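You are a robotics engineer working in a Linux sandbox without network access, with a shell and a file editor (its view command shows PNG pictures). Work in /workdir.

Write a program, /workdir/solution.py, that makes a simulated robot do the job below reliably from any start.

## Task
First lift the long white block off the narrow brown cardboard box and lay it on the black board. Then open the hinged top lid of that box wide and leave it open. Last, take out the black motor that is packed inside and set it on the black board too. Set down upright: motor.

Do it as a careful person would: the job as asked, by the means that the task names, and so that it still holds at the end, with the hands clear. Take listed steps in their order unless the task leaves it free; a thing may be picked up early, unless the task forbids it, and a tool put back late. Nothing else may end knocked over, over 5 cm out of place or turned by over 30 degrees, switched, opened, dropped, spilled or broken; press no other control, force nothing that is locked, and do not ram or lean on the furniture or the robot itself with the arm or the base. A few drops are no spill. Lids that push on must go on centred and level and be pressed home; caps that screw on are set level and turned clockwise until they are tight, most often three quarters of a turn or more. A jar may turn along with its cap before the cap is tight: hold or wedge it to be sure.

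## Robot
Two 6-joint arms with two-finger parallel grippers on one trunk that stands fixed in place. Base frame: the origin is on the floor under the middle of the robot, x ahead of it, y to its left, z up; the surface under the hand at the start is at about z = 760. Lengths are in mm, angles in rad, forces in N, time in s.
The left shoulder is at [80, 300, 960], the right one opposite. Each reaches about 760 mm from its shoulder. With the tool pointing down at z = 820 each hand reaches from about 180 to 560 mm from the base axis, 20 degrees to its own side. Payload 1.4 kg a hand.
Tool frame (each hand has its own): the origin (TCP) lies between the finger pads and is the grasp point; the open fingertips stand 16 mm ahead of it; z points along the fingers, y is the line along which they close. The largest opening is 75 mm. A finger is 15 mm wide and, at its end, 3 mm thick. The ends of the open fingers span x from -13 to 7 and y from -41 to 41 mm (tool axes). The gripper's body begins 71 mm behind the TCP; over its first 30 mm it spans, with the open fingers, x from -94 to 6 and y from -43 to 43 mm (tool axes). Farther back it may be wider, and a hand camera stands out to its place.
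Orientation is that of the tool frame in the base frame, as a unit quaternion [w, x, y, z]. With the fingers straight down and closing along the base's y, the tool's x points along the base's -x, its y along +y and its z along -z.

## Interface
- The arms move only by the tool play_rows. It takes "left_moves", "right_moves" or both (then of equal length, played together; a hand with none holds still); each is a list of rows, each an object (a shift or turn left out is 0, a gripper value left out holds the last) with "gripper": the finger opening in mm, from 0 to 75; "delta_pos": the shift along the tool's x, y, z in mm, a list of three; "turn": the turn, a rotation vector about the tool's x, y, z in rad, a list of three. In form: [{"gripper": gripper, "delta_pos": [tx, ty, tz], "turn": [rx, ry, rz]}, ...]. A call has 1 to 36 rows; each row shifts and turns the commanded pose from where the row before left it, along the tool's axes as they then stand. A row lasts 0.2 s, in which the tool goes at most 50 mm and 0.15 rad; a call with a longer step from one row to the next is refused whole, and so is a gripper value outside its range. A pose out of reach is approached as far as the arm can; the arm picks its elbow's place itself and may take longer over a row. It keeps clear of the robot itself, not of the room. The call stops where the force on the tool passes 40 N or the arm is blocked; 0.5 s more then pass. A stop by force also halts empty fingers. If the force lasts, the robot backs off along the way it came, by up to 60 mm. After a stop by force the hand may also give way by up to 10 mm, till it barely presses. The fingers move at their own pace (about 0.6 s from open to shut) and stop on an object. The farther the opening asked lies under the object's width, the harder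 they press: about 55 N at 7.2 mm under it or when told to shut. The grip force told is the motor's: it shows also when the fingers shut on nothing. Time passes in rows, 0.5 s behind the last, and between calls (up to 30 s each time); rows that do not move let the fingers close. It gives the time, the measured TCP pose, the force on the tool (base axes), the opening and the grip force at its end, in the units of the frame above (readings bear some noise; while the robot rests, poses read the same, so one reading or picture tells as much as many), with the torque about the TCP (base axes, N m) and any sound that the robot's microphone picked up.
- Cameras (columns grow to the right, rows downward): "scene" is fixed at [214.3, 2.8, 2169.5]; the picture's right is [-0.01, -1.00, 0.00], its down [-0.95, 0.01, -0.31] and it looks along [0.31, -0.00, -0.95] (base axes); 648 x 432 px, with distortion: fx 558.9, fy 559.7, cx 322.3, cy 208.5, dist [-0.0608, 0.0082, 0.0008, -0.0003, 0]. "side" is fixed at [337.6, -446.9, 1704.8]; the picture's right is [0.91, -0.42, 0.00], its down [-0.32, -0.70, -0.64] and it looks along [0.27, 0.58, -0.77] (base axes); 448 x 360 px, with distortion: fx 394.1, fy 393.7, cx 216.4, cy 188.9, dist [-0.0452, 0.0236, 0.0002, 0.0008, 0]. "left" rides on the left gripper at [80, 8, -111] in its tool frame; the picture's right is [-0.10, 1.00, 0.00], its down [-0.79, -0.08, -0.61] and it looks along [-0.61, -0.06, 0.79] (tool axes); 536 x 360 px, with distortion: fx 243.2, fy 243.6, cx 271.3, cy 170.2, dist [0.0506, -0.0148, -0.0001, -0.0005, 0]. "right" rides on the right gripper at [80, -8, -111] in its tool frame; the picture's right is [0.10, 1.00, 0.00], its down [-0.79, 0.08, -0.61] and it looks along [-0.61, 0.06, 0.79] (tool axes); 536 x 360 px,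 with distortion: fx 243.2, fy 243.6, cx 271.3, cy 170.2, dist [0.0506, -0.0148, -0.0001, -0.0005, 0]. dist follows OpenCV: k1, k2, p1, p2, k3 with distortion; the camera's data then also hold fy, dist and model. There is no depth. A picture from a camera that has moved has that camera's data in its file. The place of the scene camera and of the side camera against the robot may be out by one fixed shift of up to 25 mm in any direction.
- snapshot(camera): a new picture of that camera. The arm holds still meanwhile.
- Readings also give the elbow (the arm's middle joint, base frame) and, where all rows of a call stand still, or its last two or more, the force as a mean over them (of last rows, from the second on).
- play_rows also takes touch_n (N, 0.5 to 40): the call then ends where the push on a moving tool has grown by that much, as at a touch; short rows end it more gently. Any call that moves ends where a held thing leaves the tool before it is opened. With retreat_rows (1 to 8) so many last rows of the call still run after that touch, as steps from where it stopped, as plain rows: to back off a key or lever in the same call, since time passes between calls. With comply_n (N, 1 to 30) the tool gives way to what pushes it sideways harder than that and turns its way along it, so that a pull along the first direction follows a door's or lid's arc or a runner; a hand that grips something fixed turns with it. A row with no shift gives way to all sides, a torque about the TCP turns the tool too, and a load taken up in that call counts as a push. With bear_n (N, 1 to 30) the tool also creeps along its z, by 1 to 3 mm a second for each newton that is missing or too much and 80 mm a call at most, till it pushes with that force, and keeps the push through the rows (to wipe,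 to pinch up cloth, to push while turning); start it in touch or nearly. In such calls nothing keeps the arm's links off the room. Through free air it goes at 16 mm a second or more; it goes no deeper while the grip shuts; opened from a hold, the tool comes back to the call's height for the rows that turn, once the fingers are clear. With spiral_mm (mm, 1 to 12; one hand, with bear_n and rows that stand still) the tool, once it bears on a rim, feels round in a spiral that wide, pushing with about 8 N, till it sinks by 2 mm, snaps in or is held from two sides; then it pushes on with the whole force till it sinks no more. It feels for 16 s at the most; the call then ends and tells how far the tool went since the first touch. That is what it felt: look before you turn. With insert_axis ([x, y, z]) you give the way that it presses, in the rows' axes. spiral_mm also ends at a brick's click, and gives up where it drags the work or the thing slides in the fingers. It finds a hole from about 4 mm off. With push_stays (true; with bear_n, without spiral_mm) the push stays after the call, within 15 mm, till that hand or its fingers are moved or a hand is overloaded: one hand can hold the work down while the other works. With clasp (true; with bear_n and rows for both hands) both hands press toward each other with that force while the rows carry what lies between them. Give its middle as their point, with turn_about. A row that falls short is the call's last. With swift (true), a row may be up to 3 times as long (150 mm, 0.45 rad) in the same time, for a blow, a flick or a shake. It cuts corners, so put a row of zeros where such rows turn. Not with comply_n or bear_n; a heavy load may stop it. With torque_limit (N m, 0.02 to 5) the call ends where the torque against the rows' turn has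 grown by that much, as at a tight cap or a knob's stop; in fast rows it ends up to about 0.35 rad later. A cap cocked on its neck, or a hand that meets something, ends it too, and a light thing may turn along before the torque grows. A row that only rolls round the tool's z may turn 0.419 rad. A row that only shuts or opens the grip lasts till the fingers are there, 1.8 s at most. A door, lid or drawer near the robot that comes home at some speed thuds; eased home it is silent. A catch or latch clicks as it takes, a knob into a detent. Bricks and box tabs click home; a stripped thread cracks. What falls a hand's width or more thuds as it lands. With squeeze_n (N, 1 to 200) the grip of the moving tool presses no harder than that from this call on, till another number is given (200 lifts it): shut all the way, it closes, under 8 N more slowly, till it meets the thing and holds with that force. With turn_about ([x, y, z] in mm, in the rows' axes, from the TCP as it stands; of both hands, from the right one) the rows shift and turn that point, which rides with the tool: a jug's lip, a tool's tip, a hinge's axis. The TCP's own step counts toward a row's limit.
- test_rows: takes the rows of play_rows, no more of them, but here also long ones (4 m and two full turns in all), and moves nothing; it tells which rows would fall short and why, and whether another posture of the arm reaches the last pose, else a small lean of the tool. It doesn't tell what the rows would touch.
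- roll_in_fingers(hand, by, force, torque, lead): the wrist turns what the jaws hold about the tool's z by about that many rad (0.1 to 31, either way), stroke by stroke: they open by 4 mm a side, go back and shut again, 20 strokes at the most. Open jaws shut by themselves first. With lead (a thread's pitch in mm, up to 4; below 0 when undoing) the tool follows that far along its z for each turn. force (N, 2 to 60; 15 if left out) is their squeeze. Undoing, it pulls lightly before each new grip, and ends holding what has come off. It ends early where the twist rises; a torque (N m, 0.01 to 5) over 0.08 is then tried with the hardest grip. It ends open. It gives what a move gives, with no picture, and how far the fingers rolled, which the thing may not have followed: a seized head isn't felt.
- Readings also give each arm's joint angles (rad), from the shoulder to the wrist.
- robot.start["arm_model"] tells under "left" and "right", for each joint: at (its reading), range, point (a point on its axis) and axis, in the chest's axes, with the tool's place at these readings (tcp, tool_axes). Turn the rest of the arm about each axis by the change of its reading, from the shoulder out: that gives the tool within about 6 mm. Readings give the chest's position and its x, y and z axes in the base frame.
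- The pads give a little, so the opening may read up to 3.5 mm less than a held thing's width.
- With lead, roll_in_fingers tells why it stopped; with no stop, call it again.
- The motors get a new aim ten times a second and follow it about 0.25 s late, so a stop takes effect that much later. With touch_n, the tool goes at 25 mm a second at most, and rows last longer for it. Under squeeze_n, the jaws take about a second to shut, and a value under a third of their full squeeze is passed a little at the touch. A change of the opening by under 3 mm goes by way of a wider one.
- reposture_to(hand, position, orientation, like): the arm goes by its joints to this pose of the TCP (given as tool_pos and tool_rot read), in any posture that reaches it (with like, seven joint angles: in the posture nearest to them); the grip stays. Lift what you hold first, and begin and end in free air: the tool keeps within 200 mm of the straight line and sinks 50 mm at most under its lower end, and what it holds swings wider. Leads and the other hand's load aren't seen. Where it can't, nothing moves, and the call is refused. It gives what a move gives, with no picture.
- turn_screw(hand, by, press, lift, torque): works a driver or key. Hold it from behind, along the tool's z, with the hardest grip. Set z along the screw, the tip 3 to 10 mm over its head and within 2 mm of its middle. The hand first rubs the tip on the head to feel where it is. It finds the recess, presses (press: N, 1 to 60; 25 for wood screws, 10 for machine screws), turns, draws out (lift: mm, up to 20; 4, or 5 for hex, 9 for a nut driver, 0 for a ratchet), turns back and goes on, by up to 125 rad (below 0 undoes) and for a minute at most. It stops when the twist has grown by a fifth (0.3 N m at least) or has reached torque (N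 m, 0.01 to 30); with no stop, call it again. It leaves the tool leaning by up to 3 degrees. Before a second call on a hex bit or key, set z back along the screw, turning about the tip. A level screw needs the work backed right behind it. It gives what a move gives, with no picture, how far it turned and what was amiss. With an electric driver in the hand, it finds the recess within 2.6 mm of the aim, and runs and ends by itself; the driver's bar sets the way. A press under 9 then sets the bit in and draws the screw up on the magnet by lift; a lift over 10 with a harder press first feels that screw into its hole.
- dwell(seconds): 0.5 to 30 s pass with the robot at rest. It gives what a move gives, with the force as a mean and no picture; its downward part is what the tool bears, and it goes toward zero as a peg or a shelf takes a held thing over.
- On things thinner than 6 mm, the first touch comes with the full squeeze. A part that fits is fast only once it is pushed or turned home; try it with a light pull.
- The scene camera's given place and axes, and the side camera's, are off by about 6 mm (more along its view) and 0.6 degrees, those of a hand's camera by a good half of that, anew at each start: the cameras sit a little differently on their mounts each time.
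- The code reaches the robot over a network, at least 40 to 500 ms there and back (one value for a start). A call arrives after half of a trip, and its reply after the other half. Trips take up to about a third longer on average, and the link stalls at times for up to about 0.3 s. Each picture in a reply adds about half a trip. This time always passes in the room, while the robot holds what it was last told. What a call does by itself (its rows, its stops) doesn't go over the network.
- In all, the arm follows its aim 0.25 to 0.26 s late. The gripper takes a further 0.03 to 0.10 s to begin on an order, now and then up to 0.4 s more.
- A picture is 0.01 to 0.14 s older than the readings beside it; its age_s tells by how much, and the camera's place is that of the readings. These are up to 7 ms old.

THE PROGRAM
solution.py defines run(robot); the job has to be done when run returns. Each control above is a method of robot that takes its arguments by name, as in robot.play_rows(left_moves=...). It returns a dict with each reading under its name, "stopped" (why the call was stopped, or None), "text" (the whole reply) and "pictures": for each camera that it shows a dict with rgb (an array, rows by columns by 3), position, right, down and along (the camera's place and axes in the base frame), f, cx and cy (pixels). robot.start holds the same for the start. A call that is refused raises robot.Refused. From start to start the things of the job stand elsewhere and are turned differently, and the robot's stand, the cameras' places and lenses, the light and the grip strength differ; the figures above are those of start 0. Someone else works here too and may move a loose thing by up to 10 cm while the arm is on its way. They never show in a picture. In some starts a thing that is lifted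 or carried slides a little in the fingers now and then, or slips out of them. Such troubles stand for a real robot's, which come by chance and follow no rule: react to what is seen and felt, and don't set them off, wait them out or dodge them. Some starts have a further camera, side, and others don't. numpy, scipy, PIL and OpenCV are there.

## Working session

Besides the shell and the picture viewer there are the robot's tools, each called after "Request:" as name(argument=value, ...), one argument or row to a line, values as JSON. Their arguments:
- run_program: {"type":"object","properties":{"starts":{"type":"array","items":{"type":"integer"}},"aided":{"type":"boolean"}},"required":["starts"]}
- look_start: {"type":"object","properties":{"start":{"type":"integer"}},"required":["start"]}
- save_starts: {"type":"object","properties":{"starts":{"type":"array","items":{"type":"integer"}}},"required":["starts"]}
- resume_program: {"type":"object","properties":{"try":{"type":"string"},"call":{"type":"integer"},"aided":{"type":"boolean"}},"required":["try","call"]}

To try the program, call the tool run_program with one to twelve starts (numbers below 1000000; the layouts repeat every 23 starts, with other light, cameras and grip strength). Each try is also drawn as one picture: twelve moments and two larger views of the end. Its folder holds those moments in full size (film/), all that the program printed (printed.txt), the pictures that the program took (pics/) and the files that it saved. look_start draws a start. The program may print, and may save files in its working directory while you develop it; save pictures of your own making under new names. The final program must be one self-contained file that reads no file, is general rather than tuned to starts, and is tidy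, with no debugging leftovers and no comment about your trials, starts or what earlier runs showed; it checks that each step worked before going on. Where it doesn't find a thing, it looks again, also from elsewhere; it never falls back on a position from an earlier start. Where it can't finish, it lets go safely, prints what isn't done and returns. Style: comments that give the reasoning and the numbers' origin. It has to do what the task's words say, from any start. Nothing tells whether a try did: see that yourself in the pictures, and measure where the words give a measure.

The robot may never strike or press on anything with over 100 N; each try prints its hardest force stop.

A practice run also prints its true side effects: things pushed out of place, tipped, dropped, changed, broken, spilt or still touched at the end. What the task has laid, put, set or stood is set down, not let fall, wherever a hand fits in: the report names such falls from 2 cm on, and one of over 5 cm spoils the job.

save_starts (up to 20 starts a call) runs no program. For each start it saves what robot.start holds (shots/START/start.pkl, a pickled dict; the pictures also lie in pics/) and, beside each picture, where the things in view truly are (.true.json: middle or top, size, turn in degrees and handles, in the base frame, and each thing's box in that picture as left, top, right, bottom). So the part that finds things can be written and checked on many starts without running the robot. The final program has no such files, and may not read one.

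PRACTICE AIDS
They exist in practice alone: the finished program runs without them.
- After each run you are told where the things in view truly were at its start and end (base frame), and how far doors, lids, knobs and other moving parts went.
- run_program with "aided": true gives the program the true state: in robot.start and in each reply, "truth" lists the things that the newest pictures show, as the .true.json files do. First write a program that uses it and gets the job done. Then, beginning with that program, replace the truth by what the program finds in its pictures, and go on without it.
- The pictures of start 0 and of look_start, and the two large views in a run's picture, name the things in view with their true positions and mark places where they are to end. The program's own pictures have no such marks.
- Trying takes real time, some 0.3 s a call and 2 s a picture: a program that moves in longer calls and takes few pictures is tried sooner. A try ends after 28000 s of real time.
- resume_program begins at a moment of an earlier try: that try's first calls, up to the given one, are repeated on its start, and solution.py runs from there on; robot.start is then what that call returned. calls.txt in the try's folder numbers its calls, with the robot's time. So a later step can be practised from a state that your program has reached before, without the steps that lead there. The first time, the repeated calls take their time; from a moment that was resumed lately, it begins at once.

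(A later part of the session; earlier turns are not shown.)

Request:
run_program(
  starts=[40,50,44,46],
  aided=true,
)

```text
start 40: the program crashed; ended at 129 s after 117 calls; force stops 0; side effects: none; picture: runs/022_start40/film.png
truly, at the start (base frame, mm): white block middle [623.0, 152.0, 883.0]; black board middle [584.0, -76.0, 768.0], turned -92.0 degrees; cardboard box lid middle [588.0, 160.0, 874.0], turned to -0.0 degrees (shut 0.0, open 150.0); yellow sticky flag middle [524.0, -318.0, 760.0], turned 138.0 degrees; flat usb plug middle [466.0, 456.0, 764.0], turned -5.0 degrees; small screwdriver middle [563.0, -394.0, 767.0], turned -53.0 degrees; usb lead middle [616.0, 304.0, 764.0]; cardboard box middle [591.0, 160.0, 816.0], turned 90.0 degrees; eraser middle [450.0, -520.0, 766.0], turned -110.0 degrees; data plug middle [562.0, 456.0, 764.0], turned 30.0 degrees; driver bit middle [629.0, -398.0, 763.0], turned -88.0 degrees; sticky note pad middle [610.0, -439.0, 769.0], turned -70.0 degrees; yellow sticky flag middle [485.0, -52.0, 777.0], turned 85.0 degrees; yellow sticky flag middle [549.0, -69.0, 779.0], turned 178.0 degrees; yellow pencil middle [664.0, -426.0, 764.0], turned -92.0 degrees; data lead middle [717.0, 243.0, 766.0]
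truly, at the end (base frame, mm): white block middle [588.0, 24.0, 785.0]; black board middle [584.0, -76.0, 768.0], turned -92.0 degrees; cardboard box lid middle [752.0, 162.0, 946.0], turned to 135.0 degrees (shut 0.0, open 150.0); long stepper motor middle [554.0, 172.0, 796.0], turned 89.0 degrees; cardboard box middle [583.0, 165.0, 816.0], turned 89.0 degrees; usb lead middle [616.0, 304.0, 764.0]; data lead middle [717.0, 243.0, 766.0]; eraser middle [450.0, -520.0, 766.0], turned -110.0 degrees; yellow sticky flag middle [485.0, -52.0, 777.0], turned 85.0 degrees; yellow sticky flag middle [549.0, -69.0, 779.0], turned 178.0 degrees; marker pen middle [460.0, -650.0, 769.0], turned -78.0 degrees; self test button middle [752.0, -16.0, 798.0], slid to -0.0 (shut 0.0, open 2.0); home button middle [752.0, -40.0, 797.0], slid to -0.0 (shut 0.0, open 2.0); data plug middle [562.0, 456.0, 764.0], turned 30.0 degrees; flat usb plug middle [466.0, 456.0, 764.0], turned -5.0 degrees; clear button middle [752.0, -62.0, 796.0], slid to -0.0 (shut 0.0, open 2.0)
truly, parts that move: cardboard box lid turns from 0 (shut) to 150 (open) degrees: -0 at the start, -0 to 135 on the way, 135 at the end; jog button slides from 0 (shut) to 3 (open) mm: -0 at the start, -0 to -0 on the way, -0 at the end; red stop knob slides from 0 (shut) to 7 (open) mm: 0 at the start, 0 to 0 on the way, 0 at the end; self test button slides from 0 (shut) to 2 (open) mm: -0 at the start, -0 to -0 on the way, -0 at the end; control box power switch turns from -9 (shut) to 9 (open) degrees: 9 at the start, 9 to 9 on the way, 9 at the end; home button slides from 0 (shut) to 2 (open) mm: -0 at the start, -0 to -0 on the way, -0 at the end; clear button slides from 0 (shut) to 2 (open) mm: -0 at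 the start, -0 to -0 on the way, -0 at the end
Traceback (most recent call last):
  File "solution.py", line 1232, in run
    job.survey();job.transfer('block');job.open_lid();job.pick(*job.look_at_box('motor'));job.put();job.let_go(30);p=_cur['p']
                                                                                                                     ~~~~^^^^^
KeyError: 'p'

start 50: the program ran to its end; ended at 204 s after 191 calls; force stops 0; side effects: boxed motor tipped; picture: runs/022_start50/film.png
truly, at the start (base frame, mm): white block middle [586.0, 191.0, 883.0]; black board middle [503.0, -85.0, 769.0], turned -17.0 degrees; cardboard box lid middle [588.0, 210.0, 874.0], turned to -0.0 degrees (shut 0.0, open 150.0); yellow sticky flag middle [453.0, -174.0, 777.0], turned 160.0 degrees; yellow sticky flag middle [524.0, -268.0, 760.0], turned 138.0 degrees; eraser middle [450.0, -470.0, 766.0], turned -110.0 degrees; small screwdriver middle [563.0, -344.0, 767.0], turned -53.0 degrees; yellow sticky flag middle [487.0, -115.0, 779.0], turned -107.0 degrees; cardboard box middle [591.0, 210.0, 816.0], turned 90.0 degrees; flat usb plug middle [466.0, 506.0, 764.0], turned -5.0 degrees; usb lead middle [616.0, 354.0, 764.0]; sticky note pad middle [610.0, -389.0, 769.0], turned -70.0 degrees; driver bit middle [629.0, -348.0, 763.0], turned -88.0 degrees; data plug middle [562.0, 506.0, 764.0], turned 30.0 degrees; yellow pencil middle [664.0, -376.0, 764.0], turned -92.0 degrees; marker pen middle [460.0, -600.0, 769.0], turned -78.0 degrees
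truly, at the end (base frame, mm): white block middle [516.0, -36.0, 790.0]; black board middle [503.0, -85.0, 769.0], turned -17.0 degrees; cardboard box lid middle [774.0, 214.0, 926.0], turned to 149.3 degrees (shut 0.0, open 150.0); long stepper motor middle [428.0, -8.0, 798.0], turned 73.0 degrees; yellow sticky flag middle [487.0, -115.0, 779.0], turned -107.0 degrees; yellow sticky flag middle [453.0, -174.0, 777.0], turned 160.0 degrees; eraser middle [450.0, -470.0, 766.0], turned -110.0 degrees; cardboard box middle [589.0, 212.0, 816.0], turned 91.0 degrees; marker pen middle [460.0, -600.0, 769.0], turned -78.0 degrees; yellow sticky flag middle [524.0, -268.0, 760.0], turned 138.0 degrees; self test button middle [752.0, 34.0, 798.0], slid to -0.0 (shut 0.0, open 2.0); sponge middle [470.0, -770.0, 776.0]; sticky note pad middle [610.0, -389.0, 769.0], turned -70.0 degrees; small screwdriver middle [563.0, -344.0, 767.0], turned -53.0 degrees; aa battery middle [650.0, -598.0, 767.0], turned 0.0 degrees; driver bit middle [629.0, -348.0, 763.0], turned -88.0 degrees
truly, parts that move: cardboard box lid turns from 0 (shut) to 150 (open) degrees: -0 at the start, -0 to 149.3 on the way, 149.3 at the end; jog button slides from 0 (shut) to 3 (open) mm: -0 at the start, -0 to -0 on the way, -0 at the end; red stop knob slides from 0 (shut) to 7 (open) mm: 0 at the start, 0 to 0 on the way, 0 at the end; self test button slides from 0 (shut) to 2 (open) mm: -0 at the start, -0 to -0 on the way, -0 at the end; home button slides from 0 (shut) to 2 (open) mm: -0 at the start, -0 to -0 on the way, -0 at the end; clear button slides from 0 (shut) to 2 (open) mm: -0 at the start, -0 to -0 on the way, -0 at the end; control box power switch turns from -9 (shut)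 to 9 (open) degrees: 9 at the start, 9 to 9 on the way, 9 at the end
tip over -50 55 0

start 44: the program crashed; ended at 129 s after 108 calls; force stops 0; side effects: long stepper motor was let fall 3 cm into its place; picture: runs/022_start44/film.png
truly, at the start (base frame, mm): white block middle [613.0, 160.0, 883.0]; black board middle [493.0, -116.0, 769.0], turned -98.0 degrees; cardboard box lid middle [588.0, 160.0, 874.0], turned to -0.0 degrees (shut 0.0, open 150.0); yellow sticky flag middle [524.0, -318.0, 760.0], turned 138.0 degrees; flat usb plug middle [466.0, 456.0, 764.0], turned -5.0 degrees; yellow sticky flag middle [460.0, -105.0, 779.0], turned 172.0 degrees; small screwdriver middle [563.0, -394.0, 767.0], turned -53.0 degrees; yellow sticky flag middle [397.0, -81.0, 777.0], turned 79.0 degrees; usb lead middle [616.0, 304.0, 764.0]; cardboard box middle [591.0, 160.0, 816.0], turned 90.0 degrees; eraser middle [450.0, -520.0, 766.0], turned -110.0 degrees; data plug middle [562.0, 456.0, 764.0], turned 30.0 degrees; driver bit middle [629.0, -398.0, 763.0], turned -88.0 degrees; sticky note pad middle [610.0, -439.0, 769.0], turned -70.0 degrees; yellow pencil middle [664.0, -426.0, 764.0], turned -92.0 degrees; data lead middle [717.0, 243.0, 766.0]
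truly, at the end (base frame, mm): white block middle [550.0, -13.0, 785.0]; black board middle [493.0, -116.0, 769.0], turned -98.0 degrees; cardboard box lid middle [772.0, 159.0, 931.0], turned to 145.9 degrees (shut 0.0, open 150.0); long stepper motor middle [579.0, 157.0, 796.0], turned 82.0 degrees; cardboard box middle [591.0, 160.0, 816.0], turned 90.0 degrees; usb lead middle [616.0, 304.0, 764.0]; data lead middle [717.0, 243.0, 766.0]; eraser middle [450.0, -520.0, 766.0], turned -110.0 degrees; self test button middle [752.0, -16.0, 798.0], slid to -0.0 (shut 0.0, open 2.0); home button middle [752.0, -40.0, 797.0], slid to -0.0 (shut 0.0, open 2.0); marker pen middle [460.0, -650.0, 769.0], turned -78.0 degrees; clear button middle [752.0, -62.0, 796.0], slid to -0.0 (shut 0.0, open 2.0); control box power switch middle [752.0, -86.0, 796.0], turned to 9.0 degrees (shut -9.0, open 9.0); supply lead middle [868.0, 199.0, 767.0]; yellow sticky flag middle [460.0, -105.0, 779.0], turned 172.0 degrees; data plug middle [562.0, 456.0, 764.0], turned 30.0 degrees
truly, parts that move: cardboard box lid turns from 0 (shut) to 150 (open) degrees: -0 at the start, -0 to 145.9 on the way, 145.9 at the end; jog button slides from 0 (shut) to 3 (open) mm: -0 at the start, -0 to -0 on the way, -0 at the end; red stop knob slides from 0 (shut) to 7 (open) mm: 0 at the start, 0 to 0 on the way, 0 at the end; self test button slides from 0 (shut) to 2 (open) mm: -0 at the start, -0 to -0 on the way, -0 at the end; home button slides from 0 (shut) to 2 (open) mm: -0 at the start, -0 to -0 on the way, -0 at the end; control box power switch turns from -9 (shut) to 9 (open) degrees: 9 at the start, 9 to 9 on the way, 9 at the end; clear button slides from 0 (shut) to 2 (open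) mm: -0 at the start, -0 to -0 on the way, -0 at the end
Traceback (most recent call last):
  File "solution.py", line 1232, in run
    job.survey();job.transfer('block');job.open_lid();job.pick(*job.look_at_box('motor'));job.put();job.let_go(30);p=_cur['p']
                                                                                                                     ~~~~^^^^^
KeyError: 'p'

start 46: the program ran to its end; ended at 179 s after 153 calls; force stops 0; side effects: none; picture: runs/022_start46/film.png
truly, at the start (base frame, mm): white block middle [592.0, 156.0, 883.0]; black board middle [515.0, -78.0, 768.0], turned -170.0 degrees; cardboard box lid middle [588.0, 160.0, 874.0], turned to -0.0 degrees (shut 0.0, open 150.0); yellow sticky flag middle [524.0, -318.0, 760.0], turned 138.0 degrees; flat usb plug middle [466.0, 456.0, 764.0], turned -5.0 degrees; small screwdriver middle [563.0, -394.0, 767.0], turned -53.0 degrees; usb lead middle [616.0, 304.0, 764.0]; cardboard box middle [591.0, 160.0, 816.0], turned 90.0 degrees; eraser middle [450.0, -520.0, 766.0], turned -110.0 degrees; data plug middle [562.0, 456.0, 764.0], turned 30.0 degrees; driver bit middle [629.0, -398.0, 763.0], turned -88.0 degrees; sticky note pad middle [610.0, -439.0, 769.0], turned -70.0 degrees; yellow sticky flag middle [513.0, -42.0, 779.0], turned 101.0 degrees; yellow pencil middle [664.0, -426.0, 764.0], turned -92.0 degrees; yellow sticky flag middle [518.0, 24.0, 777.0], turned 8.0 degrees; data lead middle [717.0, 243.0, 766.0]
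truly, at the end (base frame, mm): white block middle [457.0, -119.0, 785.0]; black board middle [515.0, -78.0, 768.0], turned -170.0 degrees; cardboard box lid middle [762.0, 163.0, 931.0], turned to 146.2 degrees (shut 0.0, open 150.0); long stepper motor middle [419.0, -34.0, 810.0], turned 121.0 degrees; yellow sticky flag middle [513.0, -42.0, 779.0], turned 101.0 degrees; yellow sticky flag middle [518.0, 24.0, 777.0], turned 8.0 degrees; eraser middle [450.0, -520.0, 766.0], turned -110.0 degrees; cardboard box middle [580.0, 163.0, 816.0], turned 90.0 degrees; marker pen middle [460.0, -650.0, 769.0], turned -78.0 degrees; yellow sticky flag middle [524.0, -318.0, 760.0], turned 138.0 degrees; self test button middle [752.0, -16.0, 798.0], slid to -0.0 (shut 0.0, open 2.0); small screwdriver middle [563.0, -394.0, 767.0], turned -53.0 degrees; sticky note pad middle [610.0, -439.0, 769.0], turned -70.0 degrees; driver bit middle [629.0, -398.0, 763.0], turned -88.0 degrees; sponge middle [470.0, -820.0, 776.0]; yellow jar lid middle [711.0, -494.0, 844.0], turned -90.0 degrees
truly, parts that move: cardboard box lid turns from 0 (shut) to 150 (open) degrees: -0 at the start, -0 to 146.2 on the way, 146.2 at the end; jog button slides from 0 (shut) to 3 (open) mm: -0 at the start, -0 to -0 on the way, -0 at the end; red stop knob slides from 0 (shut) to 7 (open) mm: 0 at the start, 0 to 0 on the way, 0 at the end; self test button slides from 0 (shut) to 2 (open) mm: -0 at the start, -0 to -0 on the way, -0 at the end; control box power switch turns from -9 (shut) to 9 (open) degrees: 9 at the start, 9 to 9 on the way, 9 at the end; clear button slides from 0 (shut) to 2 (open) mm: -0 at the start, -0 to -0 on the way, -0 at the end; home button slides from 0 (shut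) to 2 (open) mm: -0 at the start, -0 to -0 on the way, -0 at the end
tip over 30 55 0
```

```bash
cd /workdir && ls && cat build.sh && wc -l p*.py dbg.py && cat p0_head.py p1_vision.py
```

```text
build.sh
calib2.py
calib_fingers.py
cam.py
data.py
dbg.py
devbase.py
devvis.py
e1.py
e2.py
e3.py
e4.py
e5.py
e6.py
e7.py
e8.py
e9.py
ed.py
kin.py
log.txt
mk.sh
mont.py
off.py
old
p0_head.py
p1_vision.py
p2_arm.py
p3_job.py
pics
runs
shots
solution.py
start0
summ.py
t1.py
t10.py
t11.py
t12.py
t13.py
t14.py
t15.py
t16.py
t17.py
t2.py
t3.py
t4.py
t5.py
t6.py
t7.py
t8.py
t9.py
tool_list.py
v
vis.py
x1.py
x2.py
x3.py
#!/bin/bash
cat p0_head.py p1_vision.py p2_arm.py p3_job.py "$@" > solution.py
   80 p0_head.py
  291 p1_vision.py
  172 p2_arm.py
  605 p3_job.py
   67 dbg.py
 1215 total
"""Block off the box and on to the board, lid wide open, motor out and on to the board.

The left arm does all of it. The fixed camera tells roughly where box and board are. The hand
camera then fits the outline of each thing just before it is touched, because the arm's readings
are some millimetres and degrees out while lid and shaft leave only two or three millimetres.

Lengths are in mm and angles in degrees. The pose of a thing is (x, y, z of its foot, yaw), in
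the base frame as the arm reads it.
"""
from collections import namedtuple
from itertools import combinations, product

import cv2
import numpy as np
from scipy.ndimage import map_coordinates
from scipy.optimize import least_squares
from scipy.spatial import cKDTree
from scipy.spatial.transform import Rotation

# Sizes of the things (length, width, height).
BOX = (196, 71, 113)            # walls only; the lid is hinged at the far end
CARD = 2                        # thickness of the lid
FLAP = 16                       # tuck flap under the lid's free end
BLOCK = (118, 24, 16)
BLOCK_TIPPED = (118, 16, 24)    # after a fall it may rest on a narrow side
BOARD = (378, 312, 17)
MOTOR = (42, 42, 47)            # body only
BOSS, SHAFT = 2, 20             # how far these stand out of the motor's bright plate
BOX_FLOOR = 3
TABLE = 760                     # from the robot's data; the hand camera corrects it

TIP = np.array([6.5, 0, 16])    # the point of the wedge-shaped fingers, in the tool frame
WIDE = 75                       # largest opening
UP = np.array([0, 0, 1.0])


class Unfinished(Exception):
    """A step can't be completed."""


def spin(vector):
    return Rotation.from_rotvec(np.radians(vector)).as_matrix()


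def turn(axis, angle):
    return spin(angle * np.eye(3)['xyz'.index(axis)])


def at(pose, points):
    """Points of a thing's own frame in the base frame."""
    return pose[:3] + np.asarray(points, float) @ turn('z', pose[3]).T


def within(pose, points):
    """Points of the base frame in a thing's own frame."""
    return (np.asarray(points, float) - pose[:3]) @ turn('z', pose[3])


def wrap(angle, period):
    return (angle + period / 2) % period - period / 2


def ramp(value, low, high):
    return np.clip((value - low) / (high - low), 0, 1)


def cuboid(xs, ys, zs):
    return np.array(list(product(xs, ys, zs)), float)


def corners(size):
    return cuboid((-0.5, 0.5), (-0.5, 0.5), (0, 1)) * size


def grid(size, step):
    """Points all over a rectangle, its edges included."""
    xs, ys = (np.linspace(-side / 2, side / 2, int(side / step) + 1) for side in size[:2])
    return cuboid(xs, ys, [0])


# ---------------------------------------------------------------------------- pictures

class View:
    """A picture and the pose of its camera. A correction of its tilt turns it about pivot."""

    def __init__(self, picture, place, axes, pivot=None):
        self.rgb = picture['rgb'].astype(np.float32)
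        self.focal = np.array([picture['f'], picture.get('fy', picture['f'])])
        self.centre = np.array([picture['cx'], picture['cy']])
        self.dist = picture.get('dist', np.zeros(5))
        self.place, self.axes = place, axes
        self.pivot = place if pivot is None else pivot
        self.clear = np.zeros(self.rgb.shape[:2], np.uint8)
        self.clear[3:-3, 3:-3] = 1

    def pixel(self, points):
        local = (points - self.place) @ self.axes
        # The limits keep points far outside the picture from folding back into it.
        depth = np.maximum(local[..., 2], 1)
        x, y = (np.clip(local[..., i] / depth, -1.6, 1.6) for i in (0, 1))
        k1, k2, p1, p2, k3 = self.dist
        r = np.minimum(x * x + y * y, 2.5)
        gain = 1 + r * (k1 + r * (k2 + r * k3))
        bent = [x * gain + 2 * p1 * x * y + p2 * (r + 2 * x * x),
                y * gain + 2 * p2 * x * y + p1 * (r + 2 * y * y)]
        return np.stack(bent, -1) * self.focal + self.centre

    def hide(self, corners, margin=4):
        """Leave out what a convex body with these corners covers."""
        hull = cv2.convexHull(np.int32(self.pixel(corners)))
        cv2.fillConvexPoly(self.clear, hull, 0)
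        cv2.polylines(self.clear, [hull], True, 0, 2 * margin)

    def straighten(self, change):
        self.place = self.pivot + spin(change) @ (self.place - self.pivot)
        self.axes = spin(change) @ self.axes

    def shows(self, pixels):
        return sample(self.clear, pixels, 0) > 0


def sample(image, pixels, order=1):
    return map_coordinates(image, [pixels[..., 1], pixels[..., 0]], order=order, mode='nearest')


# Each material gives two maps. The first says from 0 to 1 how likely a pixel is of it and guides
# the search; the second is linear in the colours, so that an edge lies where it changes fastest.
# Typical colours: card (240, 205, 155), table (50, 38, 30), board (62, 65, 65), white is neutral.

def card(rgb):
    r, g, b = rgb.transpose(2, 0, 1)
    return ramp(g, 70, 110) * (0.5 + 0.5 * ramp(r - b, 15, 40)), (r + g) / 2 - 0.2 * b


def white(rgb):
    r, g, b = rgb.transpose(2, 0, 1)
    return ramp(b / (r + 1), 0.72, 0.94) * ramp(b, 85, 125), b - 0.6 * r


def slate(rgb):
    r, g, b = cv2.GaussianBlur(rgb, (0, 0), 1).transpose(2, 0, 1)
    likely = ramp((g + b - 2 * r) / (2 * g + 1), -0.3, 0.25) * ramp(g, 28, 45) * ramp(g, 140, 110)
    return likely, 100 * likely


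def changed(rgb):
    """For the difference of two pictures."""
    size = np.linalg.norm(rgb, axis=2)
    return ramp(size, 10, 30), size


# An edge runs from a to b and has the thing on the side opposite to out. With the normals of its
# two faces given, it counts only where it is part of the silhouette. A slit is a thin dark line.
Edge = namedtuple('Edge', 'a b out count faces slit', defaults=((UP, -UP), False))


class Outline:
    """Points along the edges of a thing, in its own frame, and what the thing is made of.

    A search begins by comparing places span mm inside and outside; that must fit into the thing.
    """

    def __init__(self, material, edges, span=15):
        self.material, self.span = material, span
        self.edge = np.repeat(np.arange(len(edges)), [e.count for e in edges])
        a, b, self.out, _, self.faces, slit = (np.array(v, float)[self.edge] for v in zip(*edges))
        self.slit = slit > 0
        # The last 4 % at either end are left out, as corners are rounded.
        share = np.concatenate([(np.arange(e.count) + 0.5) / e.count for e in edges])
        self.points = a + (b - a) * (0.04 + 0.92 * share)[:, None]
        self.along = (b - a) / np.linalg.norm(b - a, axis=1, keepdims=True)


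def top_edges(size, counts, corner=0):
    """The four edges of a cuboid's top."""
    x, y, z = size[0] / 2, size[1] / 2, size[2]
    edges = []
    for s in (1, -1):
        edges.append(Edge((corner - x, s * y, z), (x - corner, s * y, z), (0, s, 0), counts[0]))
        edges.append(Edge((s * x, corner - y, z), (s * x, y - corner, z), (s, 0, 0), counts[1]))
    return edges


def silhouette_edges(size, spacing):
    """The twelve edges of a cuboid."""
    half, edges = np.diag(size) / 2, []
    for i in range(3):
        j, k = (i + 1) % 3, (i + 2) % 3
        for s, t in ((1, 1), (1, -1), (-1, 1), (-1, -1)):
            middle = half[2] + s * half[j] + t * half[k]
            faces = s * np.eye(3)[j], t * np.eye(3)[k]
            edges.append(Edge(middle - half[i], middle + half[i], sum(faces),
                              round(size[i] / spacing), faces))
    return edges


def sleeve_edges(size):
    """Where the block's white skin ends: at its silhouette, or 2 mm down a dark end that shows."""
    edges = [edge for edge in silhouette_edges(size, 7) if edge.out[2] > 0 or not edge.out[0]]
    for s in (1, -1):
        x, y, z = s * size[0] / 2, size[1] / 2, size[2] - 2
        edges.append(Edge((x, -y, z), (x, y, z), -UP, 6, ((s, 0, 0), (0, 0, 0))))
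    return edges


def finger_edges():
    """Ends and outer edges (y, z) of the open fingers' flat face, measured in the hand camera."""
    edges, faces = [], ((1, 0, 0), (-1, 0, 0))
    for s, profile in ((1, ((41.4, 13.8), (45.8, -11), (62.3, -50), (62.2, -62))),
                       (-1, ((41.3, 13.8), (45.6, -11), (63.8, -54), (63.6, -62)))):
        line = [(TIP[0], s * y, z) for y, z in profile]
        edges += [Edge(a, b, (0, s, 0), n, faces) for a, b, n in zip(line, line[1:], (10, 10, 4))]
        edges.append(Edge((TIP[0], s * 39.6, 16.1), (TIP[0], s * 40.6, 16.1), UP, 5, faces))
    return edges


def on_lid(angle, radius, side=0.0, under=0.0):
    """A point of the lid, in the box's frame; radius counts from the hinge."""
    hinge = np.array([BOX[0] / 2, 0, BOX[2] + CARD / 2])
    return hinge + turn('y', angle) @ [-radius, side, -under]


# A slit shows between the front wall and the shut lid, 2.5 mm behind the wall's outer face.
LID_LENGTH = BOX[0] - 2.5
SLIT = Edge(on_lid(0, LID_LENGTH, -32, 0.5), on_lid(0, LID_LENGTH, 32, 0.5), (-1, 0, 0), 14,
            slit=True)
SHUT_BOX = Outline(card, silhouette_edges((*BOX[:2], BOX[2] + CARD), 8) + [SLIT])
# With the lid up, the front wall's rim stands against the shaded inside, and the far wall's rim no
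# longer against the background.
RIM = Edge((CARD - BOX[0] / 2, -28, BOX[2]), (CARD - BOX[0] / 2, 28, BOX[2]), (1, 0, 0), 10)
OPEN_BOX = Outline(card, [e for e in silhouette_edges(BOX, 8) if tuple(e.out) != (1, 0, 1)] + [RIM])
BOARD_TOP = Outline(slate, top_edges(BOARD, (24, 20)), span=30)
BLOCK_FLAT = Outline(white, sleeve_edges(BLOCK), span=10)
BLOCK_ON_EDGE = Outline(white, sleeve_edges(BLOCK_TIPPED), span=8)
MOTOR_TOP = Outline(white, top_edges(MOTOR, (10, 10), corner=5), span=10)
FINGERS = Outline(changed, finger_edges(), span=3)


def project(view, outline, state):
    """Pixels of an outline's points, their outward normals and which of them can be seen.

    A state is a pose and two more angles that correct the view's tilt; many may be given at once.
    """
    tilt = spin(state[..., [4, 5, 3]] * [1, 1, 0])
    axes = tilt @ spin(state[..., 3:4] * UP)
    origin = view.pivot + np.einsum('...ij,...j->...i', tilt, state[..., :3] - view.pivot)
    pixels, ahead, outside = (
        view.pixel(origin[..., None, :] + (outline.points + shift) @ axes.swapaxes(-1, -2))
        for shift in (0, outline.along, outline.out))
    normals = (ahead - pixels)[..., ::-1] * [-1, 1]
    normals *= np.sign(((outside - pixels) * normals).sum(-1, keepdims=True))
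    normals /= np.linalg.norm(normals, axis=-1, keepdims=True) + 1e-9
    eye = np.einsum('...i,...ij->...j', view.place - origin, axes)[..., None, :] - outline.points
    facing = np.einsum('...ni,nki->...nk', eye, outline.faces) > 0
    return pixels, normals, facing[..., 0] != facing[..., 1]


def slopes(view, outline, state, scale):
    """How many pixels each point moves across its edge when a value changes by its scale."""
    pixels, normals, _ = project(view, outline, state + np.vstack([0 * scale, np.diag(scale) / 100]))
    return ((pixels[1:] - pixels[0]) * normals[0]).sum(-1).T * 100


def search(view, outline, guess, spread, count=5000):
    """The state within guess +- spread whose outline best parts the material from the rest.

    The best of many drawn states are varied round by round, each time by about as many pixels as
    that round's span, over which the contrast across the edges is taken.
    """
    likely = outline.material(view.rgb)[0]
    random = np.random.default_rng(0)
    states = guess + random.uniform(-1, 1, (count, 6)) * spread
    first = outline.span * view.focal[0] / np.linalg.norm(guess[:3] - view.place)
    for span in np.geomspace(max(first, 4), 2.5, 6):
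        soft = cv2.GaussianBlur(likely, (0, 0), span / 2.5)
        scores = []
        for part in np.array_split(states, len(states) // 500):
            pixels, normals, rim = project(view, outline, part)
            rim &= ~outline.slit
            inner, outer = (sample(soft, pixels + s * span * normals, 0) for s in (-1, 1))
            # A hidden point speaks neither for a state nor against it.
            contrast = np.where(view.shows(pixels), inner - outer, 0.1)
            scores.append((contrast * rim).sum(1) / rim.sum(1))
        best = states[np.argsort(-np.concatenate(scores))[:40]]
        moves = slopes(view, outline, best[0], spread) / span
        scatter = np.linalg.inv(4 * moves.T @ moves / len(moves) + 8 * np.eye(6))
        varied = best[random.integers(0, len(best), 1000)]
        varied = varied + random.multivariate_normal(np.zeros(6), scatter, 1000) * spread
        states = np.vstack([best, np.clip(varied, guess - spread, guess + spread)])
    return best[0]


def find_edges(image, pixels, normals, slit, reach):
    """How far along each normal the clearest edge lies, within reach pixels, and its contrast."""
    offsets = np.arange(-reach - 3, reach + 3.01, 0.25)
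    lines = pixels[:, None] + normals[:, None] * offsets[:, None]
    across = normals[:, None, ::-1] * [-1, 1]
    profile = sum(sample(image, lines + k * across) for k in (-1.5, 0, 1.5)) / 3
    step = profile[:, 8:-16] - profile[:, 16:-8]
    dip = np.minimum(profile[:, :-24], profile[:, 24:]) - profile[:, 12:-12]
    contrast, offsets = np.where(slit[:, None], dip, step), offsets[12:-12]
    peak = (contrast * (1 - 0.4 * (offsets / reach) ** 2)).argmax(1)
    top = contrast[np.arange(len(peak)), peak]
    weight = np.maximum(contrast - 0.6 * top[:, None], 0)
    weight *= np.abs(offsets - offsets[peak, None]) <= 1.5
    return weight @ offsets / (weight.sum(1) + 1e-9), top


SURE = 0.6                      # share of an outline that must be found where it is expected
CERTAIN = 0.72                  # and in a wide search, where look-alikes come to about 0.55


# found tells for each point whether it lies on an edge, seen whether it is in view at all.
class Fit(namedtuple('Fit', 'pose tilt found seen')):
    def share(self):
        """The share of the outline that was found; a few points in view prove little."""
        return self.found.sum() / max(self.seen.sum(), 20)


def refine(view, outline, state, guess, spread, reaches):
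    """Draw the outline on to the picture's edges. guess +- spread holds what they leave open."""
    image = outline.material(view.rgb)[1]
    for reach in reaches:
        pixels, normals, rim = project(view, outline, state)
        gaps, contrast = find_edges(image, pixels, normals, outline.slit, reach)
        seen = rim & view.shows(pixels)
        # A contrast of 9 is about three times the cameras' grain.
        clear = seen & (contrast > 9) & view.shows(pixels + normals * gaps[:, None])
        moves = slopes(view, outline, state, spread)
        # Reweighted least squares: points far from the others' verdict lose their say.
        width, step = max(0.6, reach / 4), np.zeros(6)
        for loose in (8, 4, 2, 1, 1, 1):
            weight = clear / (1 + ((gaps - moves @ step) / (loose * width)) ** 2) / width ** 2
            step = np.linalg.solve(moves.T * weight @ moves + 2 * np.eye(6),
                                   moves.T @ (weight * gaps) + 2 * (guess - state) / spread)
        state = state + step * spread
    return Fit(state[:4], state[4:], clear & (np.abs(gaps - moves @ step) < 1.5), seen)


def locate(view, outline, pose, spread, wide=False):
    """Fit an outline near a pose; spread is for x, y, z, yaw and tilt. If wide, search first."""
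    guess, spread = np.r_[pose, 0, 0], np.r_[spread, spread[-1]].astype(float)
    if wide:
        state = search(view, outline, guess, spread)
        return refine(view, outline, state, guess, spread, (5, 4, 3, 2, 2))
    return refine(view, outline, guess, guess, spread, (14, 8, 5, 3, 2, 2))




def track(view, outline, pose, near, far):
    """Fit an outline close by; unless nearly all of it is there, see if it is better farther off."""
    fit = locate(view, outline, pose, near)
    if fit.share() < 0.85:
        other = locate(view, outline, pose, far, True)
        if other.share() > max(CERTAIN, fit.share() + 0.1) and other.found.sum() >= fit.found.sum():
            return other
    return fit


def white_patches(view, level, area):
    """Middles of the white patches of about this area, taken to lie at this level."""
    step = 3
    points = np.dstack(np.broadcast_arrays(*np.ogrid[250:750:step, -330:480:step], level))
    pixels = view.pixel(points)
    mask = np.uint8(view.shows(pixels) & (sample(white(view.rgb)[0], pixels) > 0.5))
    # This takes away the white leads on the table, which are 5 mm thick.
    mask = cv2.morphologyEx(mask, cv2.MORPH_OPEN, np.ones((3, 3)))
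    count, labels = cv2.connectedComponents(mask)
    patches = (points[labels == label] for label in range(1, count))
    return [patch.mean(0) for patch in patches if 0.2 < len(patch) * step ** 2 / area < 3.5]
```

```bash
cd /workdir && cat p2_arm.py
```

```text
# ---------------------------------------------------------------------------- the arm

def attitude(heading, lean, roll=0):
    """Tool axes for fingers that point down, then lean forward by lean and to the left by roll."""
    return turn('z', heading) @ turn('x', roll) @ turn('y', -lean) @ np.diag([-1.0, 1, -1])


def gripper_parts(opening):
    """Corners of the two fingers and the body, in the tool frame, from their outline on camera."""
    finger = np.array([(7, 0, 16), (7, 4, 16), (0, 0, 16), (-13, 0, -2), (-62, 0, -62),
                       (7, 8, -11), (7, 26, -52), (7, 26, -70), (7, 0, -70), (-40, 26, -70)], float)
    finger[:, 1] += opening / 2
    return finger, finger * [1, -1, 1], cuboid((7, -60), (-46, 46), (-62, -110))


def hand_points(opening):
    """Points all over the gripper, and over its camera; from the tip and in the tool's axes."""
    wrist = cuboid((7, -94), (-46, 46), (-71, -170))
    # A 42 mm square case round the camera's given place, and its bracket.
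    side = ((97, -98), (63, -124), (111, -116), (77, -142), (7, -150), (7, -170))
    camera = [(x, y, z) for x, z in side for y in (-15, 31)]
    return [np.vstack([np.linspace(a, b, 12) for part in parts for a, b in combinations(part, 2)]) - TIP
            for parts in ((*gripper_parts(opening), wrist), [camera])]


class Arm:
    """The left arm, steered by the point midway between its fingertips."""

    def __init__(self, robot):
        self.robot, self.reading = robot, robot.start
        # How the hand is truly turned against its reading; this stays much the same in the tool
        # frame from pose to pose, so the pictures of the box can measure it.
        self.twist = np.eye(3)
        picture = robot.start['pictures']['left']
        self.mount = ((picture['position'] - self.tcp) @ self.axes,
                      self.axes.T @ camera_axes(picture))
        self.model = {key: np.array(value) for key, value in robot.start['arm_model']['left'].items()
                      if key in ('at', 'range', 'point', 'axis', 'tcp', 'tool_axes')}
        self.chest = np.array(robot.start['chest position'])
        self.shoulder = self.chest + self.model['point'][0]
        # Every joint keeps 0.06 rad from its stops, and the elbow stays bent by 0.5 rad: nearer to
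        # straight, its friction reads as a force of tens of newtons and stops the moves.
        self.limits = self.model['range'] + [0.06, -0.06]
        upper, fore = np.diff(self.model['point'][2:5], axis=0)
        bend = np.arccos(upper @ fore / np.linalg.norm(upper) / np.linalg.norm(fore))
        self.limits[3, 0] = self.model['at'][3] - bend + 0.5

    @property
    def tcp(self):
        return np.array(self.reading['left_tool_pos'])

    @property
    def axes(self):
        return tool_axes(self.reading['left_tool_rot']) @ self.twist

    @property
    def tip(self):
        return self.tcp + self.axes @ TIP

    @property
    def heading(self):
        return np.degrees(np.arctan2(-self.axes[0, 1], self.axes[1, 1]))

    @property
    def lean(self):
        return np.degrees(np.arctan2(-self.axes[2, 0], -self.axes[2, 2]))

    @property
    def opening(self):
        return self.reading['left_opening']

    def reaches(self, tip, axes):
        """Whether the arm's model gets there within the limits."""
        model = self.model
        free = np.nonzero(self.limits[:, 0] < self.limits[:, 1])[0]
        low, high = self.limits[free].T

        def miss(angles):
            turns = Rotation.from_rotvec(model['axis'][free] * (angles - model['at'][free])[:, None])
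            place, frame = model['tcp'], model['tool_axes'].T @ self.twist
            for point, matrix in zip(model['point'][free][::-1], turns.as_matrix()[::-1]):
                place, frame = point + matrix @ (place - point), matrix @ frame
            return np.r_[self.chest + place + frame @ TIP - tip, 200 * (frame - axes).ravel()]

        first = np.clip(model['at'][free], low + 0.01, high - 0.01)
        return least_squares(miss, first, bounds=(low, high), ftol=1e-3, max_nfev=25).cost < 0.5

    def play(self, rows, **options):
        self.reading = self.robot.play_rows(left_moves=rows, **options)
        return not self.reading['stopped']

    def move(self, tip, axes=None, pace=30, opening=None):
        """Go straight there at pace mm a row. False if the call was stopped.

        The rows count from the measured pose, so each move also makes up for what the soft joints
        left over from the last.
        """
        start = self.axes
        axes = start if axes is None else axes
        shift = tip - axes @ TIP - self.tcp
        swing = Rotation.from_matrix(self.twist @ start.T @ axes @ self.twist.T).as_rotvec()
        count = int(np.ceil(max(np.linalg.norm(shift) / pace, np.linalg.norm(swing) / 0.11, 1)))
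        rows = []
        for i in range(count):
            frame = start @ self.twist.T @ spin(np.degrees(swing) * i / count)
            rows.append({'delta_pos': (shift @ frame / count).tolist(),
                         'turn': (swing / count).tolist()})
        if opening is not None:
            rows[0]['gripper'] = opening
        return all(self.play(rows[i:i + 36]) for i in range(0, count, 36))

    def creep(self, level):
        """Sink to a level in steps too small to overshoot much, or until something holds it up.

        The joints stick over about 6 mm of height, so 10 mm without effect mean a touch; at about
        0.7 N/mm that is a gentle one. The last row takes the strain off again. After a free
        descent 2 mm of it must go, or the hand slips on when the fingers move.
        """
        start, strain = self.tip[2], 0
        while self.tip[2] > level + 0.5 and strain < 10:
            before = self.tip[2]
            step = np.clip(0.7 * (before - level), 1.2, 3)
            self.move(self.tip - step * UP)
            strain = max(strain + step - (before - self.tip[2]), 0)
        if start > level + 0.5:
            self.move(self.tip + (2 if strain < 10 else strain) * UP)

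    def grip(self, opening, squeeze=200):
        self.play([{'gripper': opening}], squeeze_n=squeeze)

    def view(self):
        picture = self.robot.snapshot(camera='left')['pictures']['left']
        place, axes = self.mount
        view = View(picture, self.tcp + self.axes @ place, self.axes @ axes, self.tcp)
        for part in gripper_parts(self.opening):
            view.hide(self.tcp + part @ self.axes.T)
        return view

    def find_mount(self):
        """Measure where the hand camera truly sits; its given place is out by up to 10 mm.

        The fingers may be darker or lighter than what is behind them, but they are all that
        changes between a picture with them shut and one with them open.
        """
        views = []
        for opening in (0, WIDE):
            self.grip(opening)
            views.append(View(self.robot.snapshot(camera='left')['pictures']['left'], *self.mount))
        shut, view = views
        view.rgb -= shut.rgb * np.median((view.rgb + 1) / (shut.rgb + 1))    # the exposure adapts
        fit = locate(view, FINGERS, np.zeros(4), (12, 12, 12, 0.5, 0.5), True)
        if fit.share() < 0.8:
            return False
        view.straighten(-np.r_[fit.tilt, 0])
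        self.mount = within(fit.pose, view.place), turn('z', -fit.pose[3]) @ view.axes
        return True

    def straighten(self, change):
        """Take over that the hand is truly turned by this much more, about the base's axes."""
        self.twist = self.twist @ spin(change @ self.axes)


def tool_axes(quaternion):
    return Rotation.from_quat(np.roll(quaternion, -1)).as_matrix()


def camera_axes(picture):
    """The given axes are rounded; this makes them square again."""
    u, _, v = np.linalg.svd(np.array([picture['right'], picture['down'], picture['along']]).T)
    return u @ v
```

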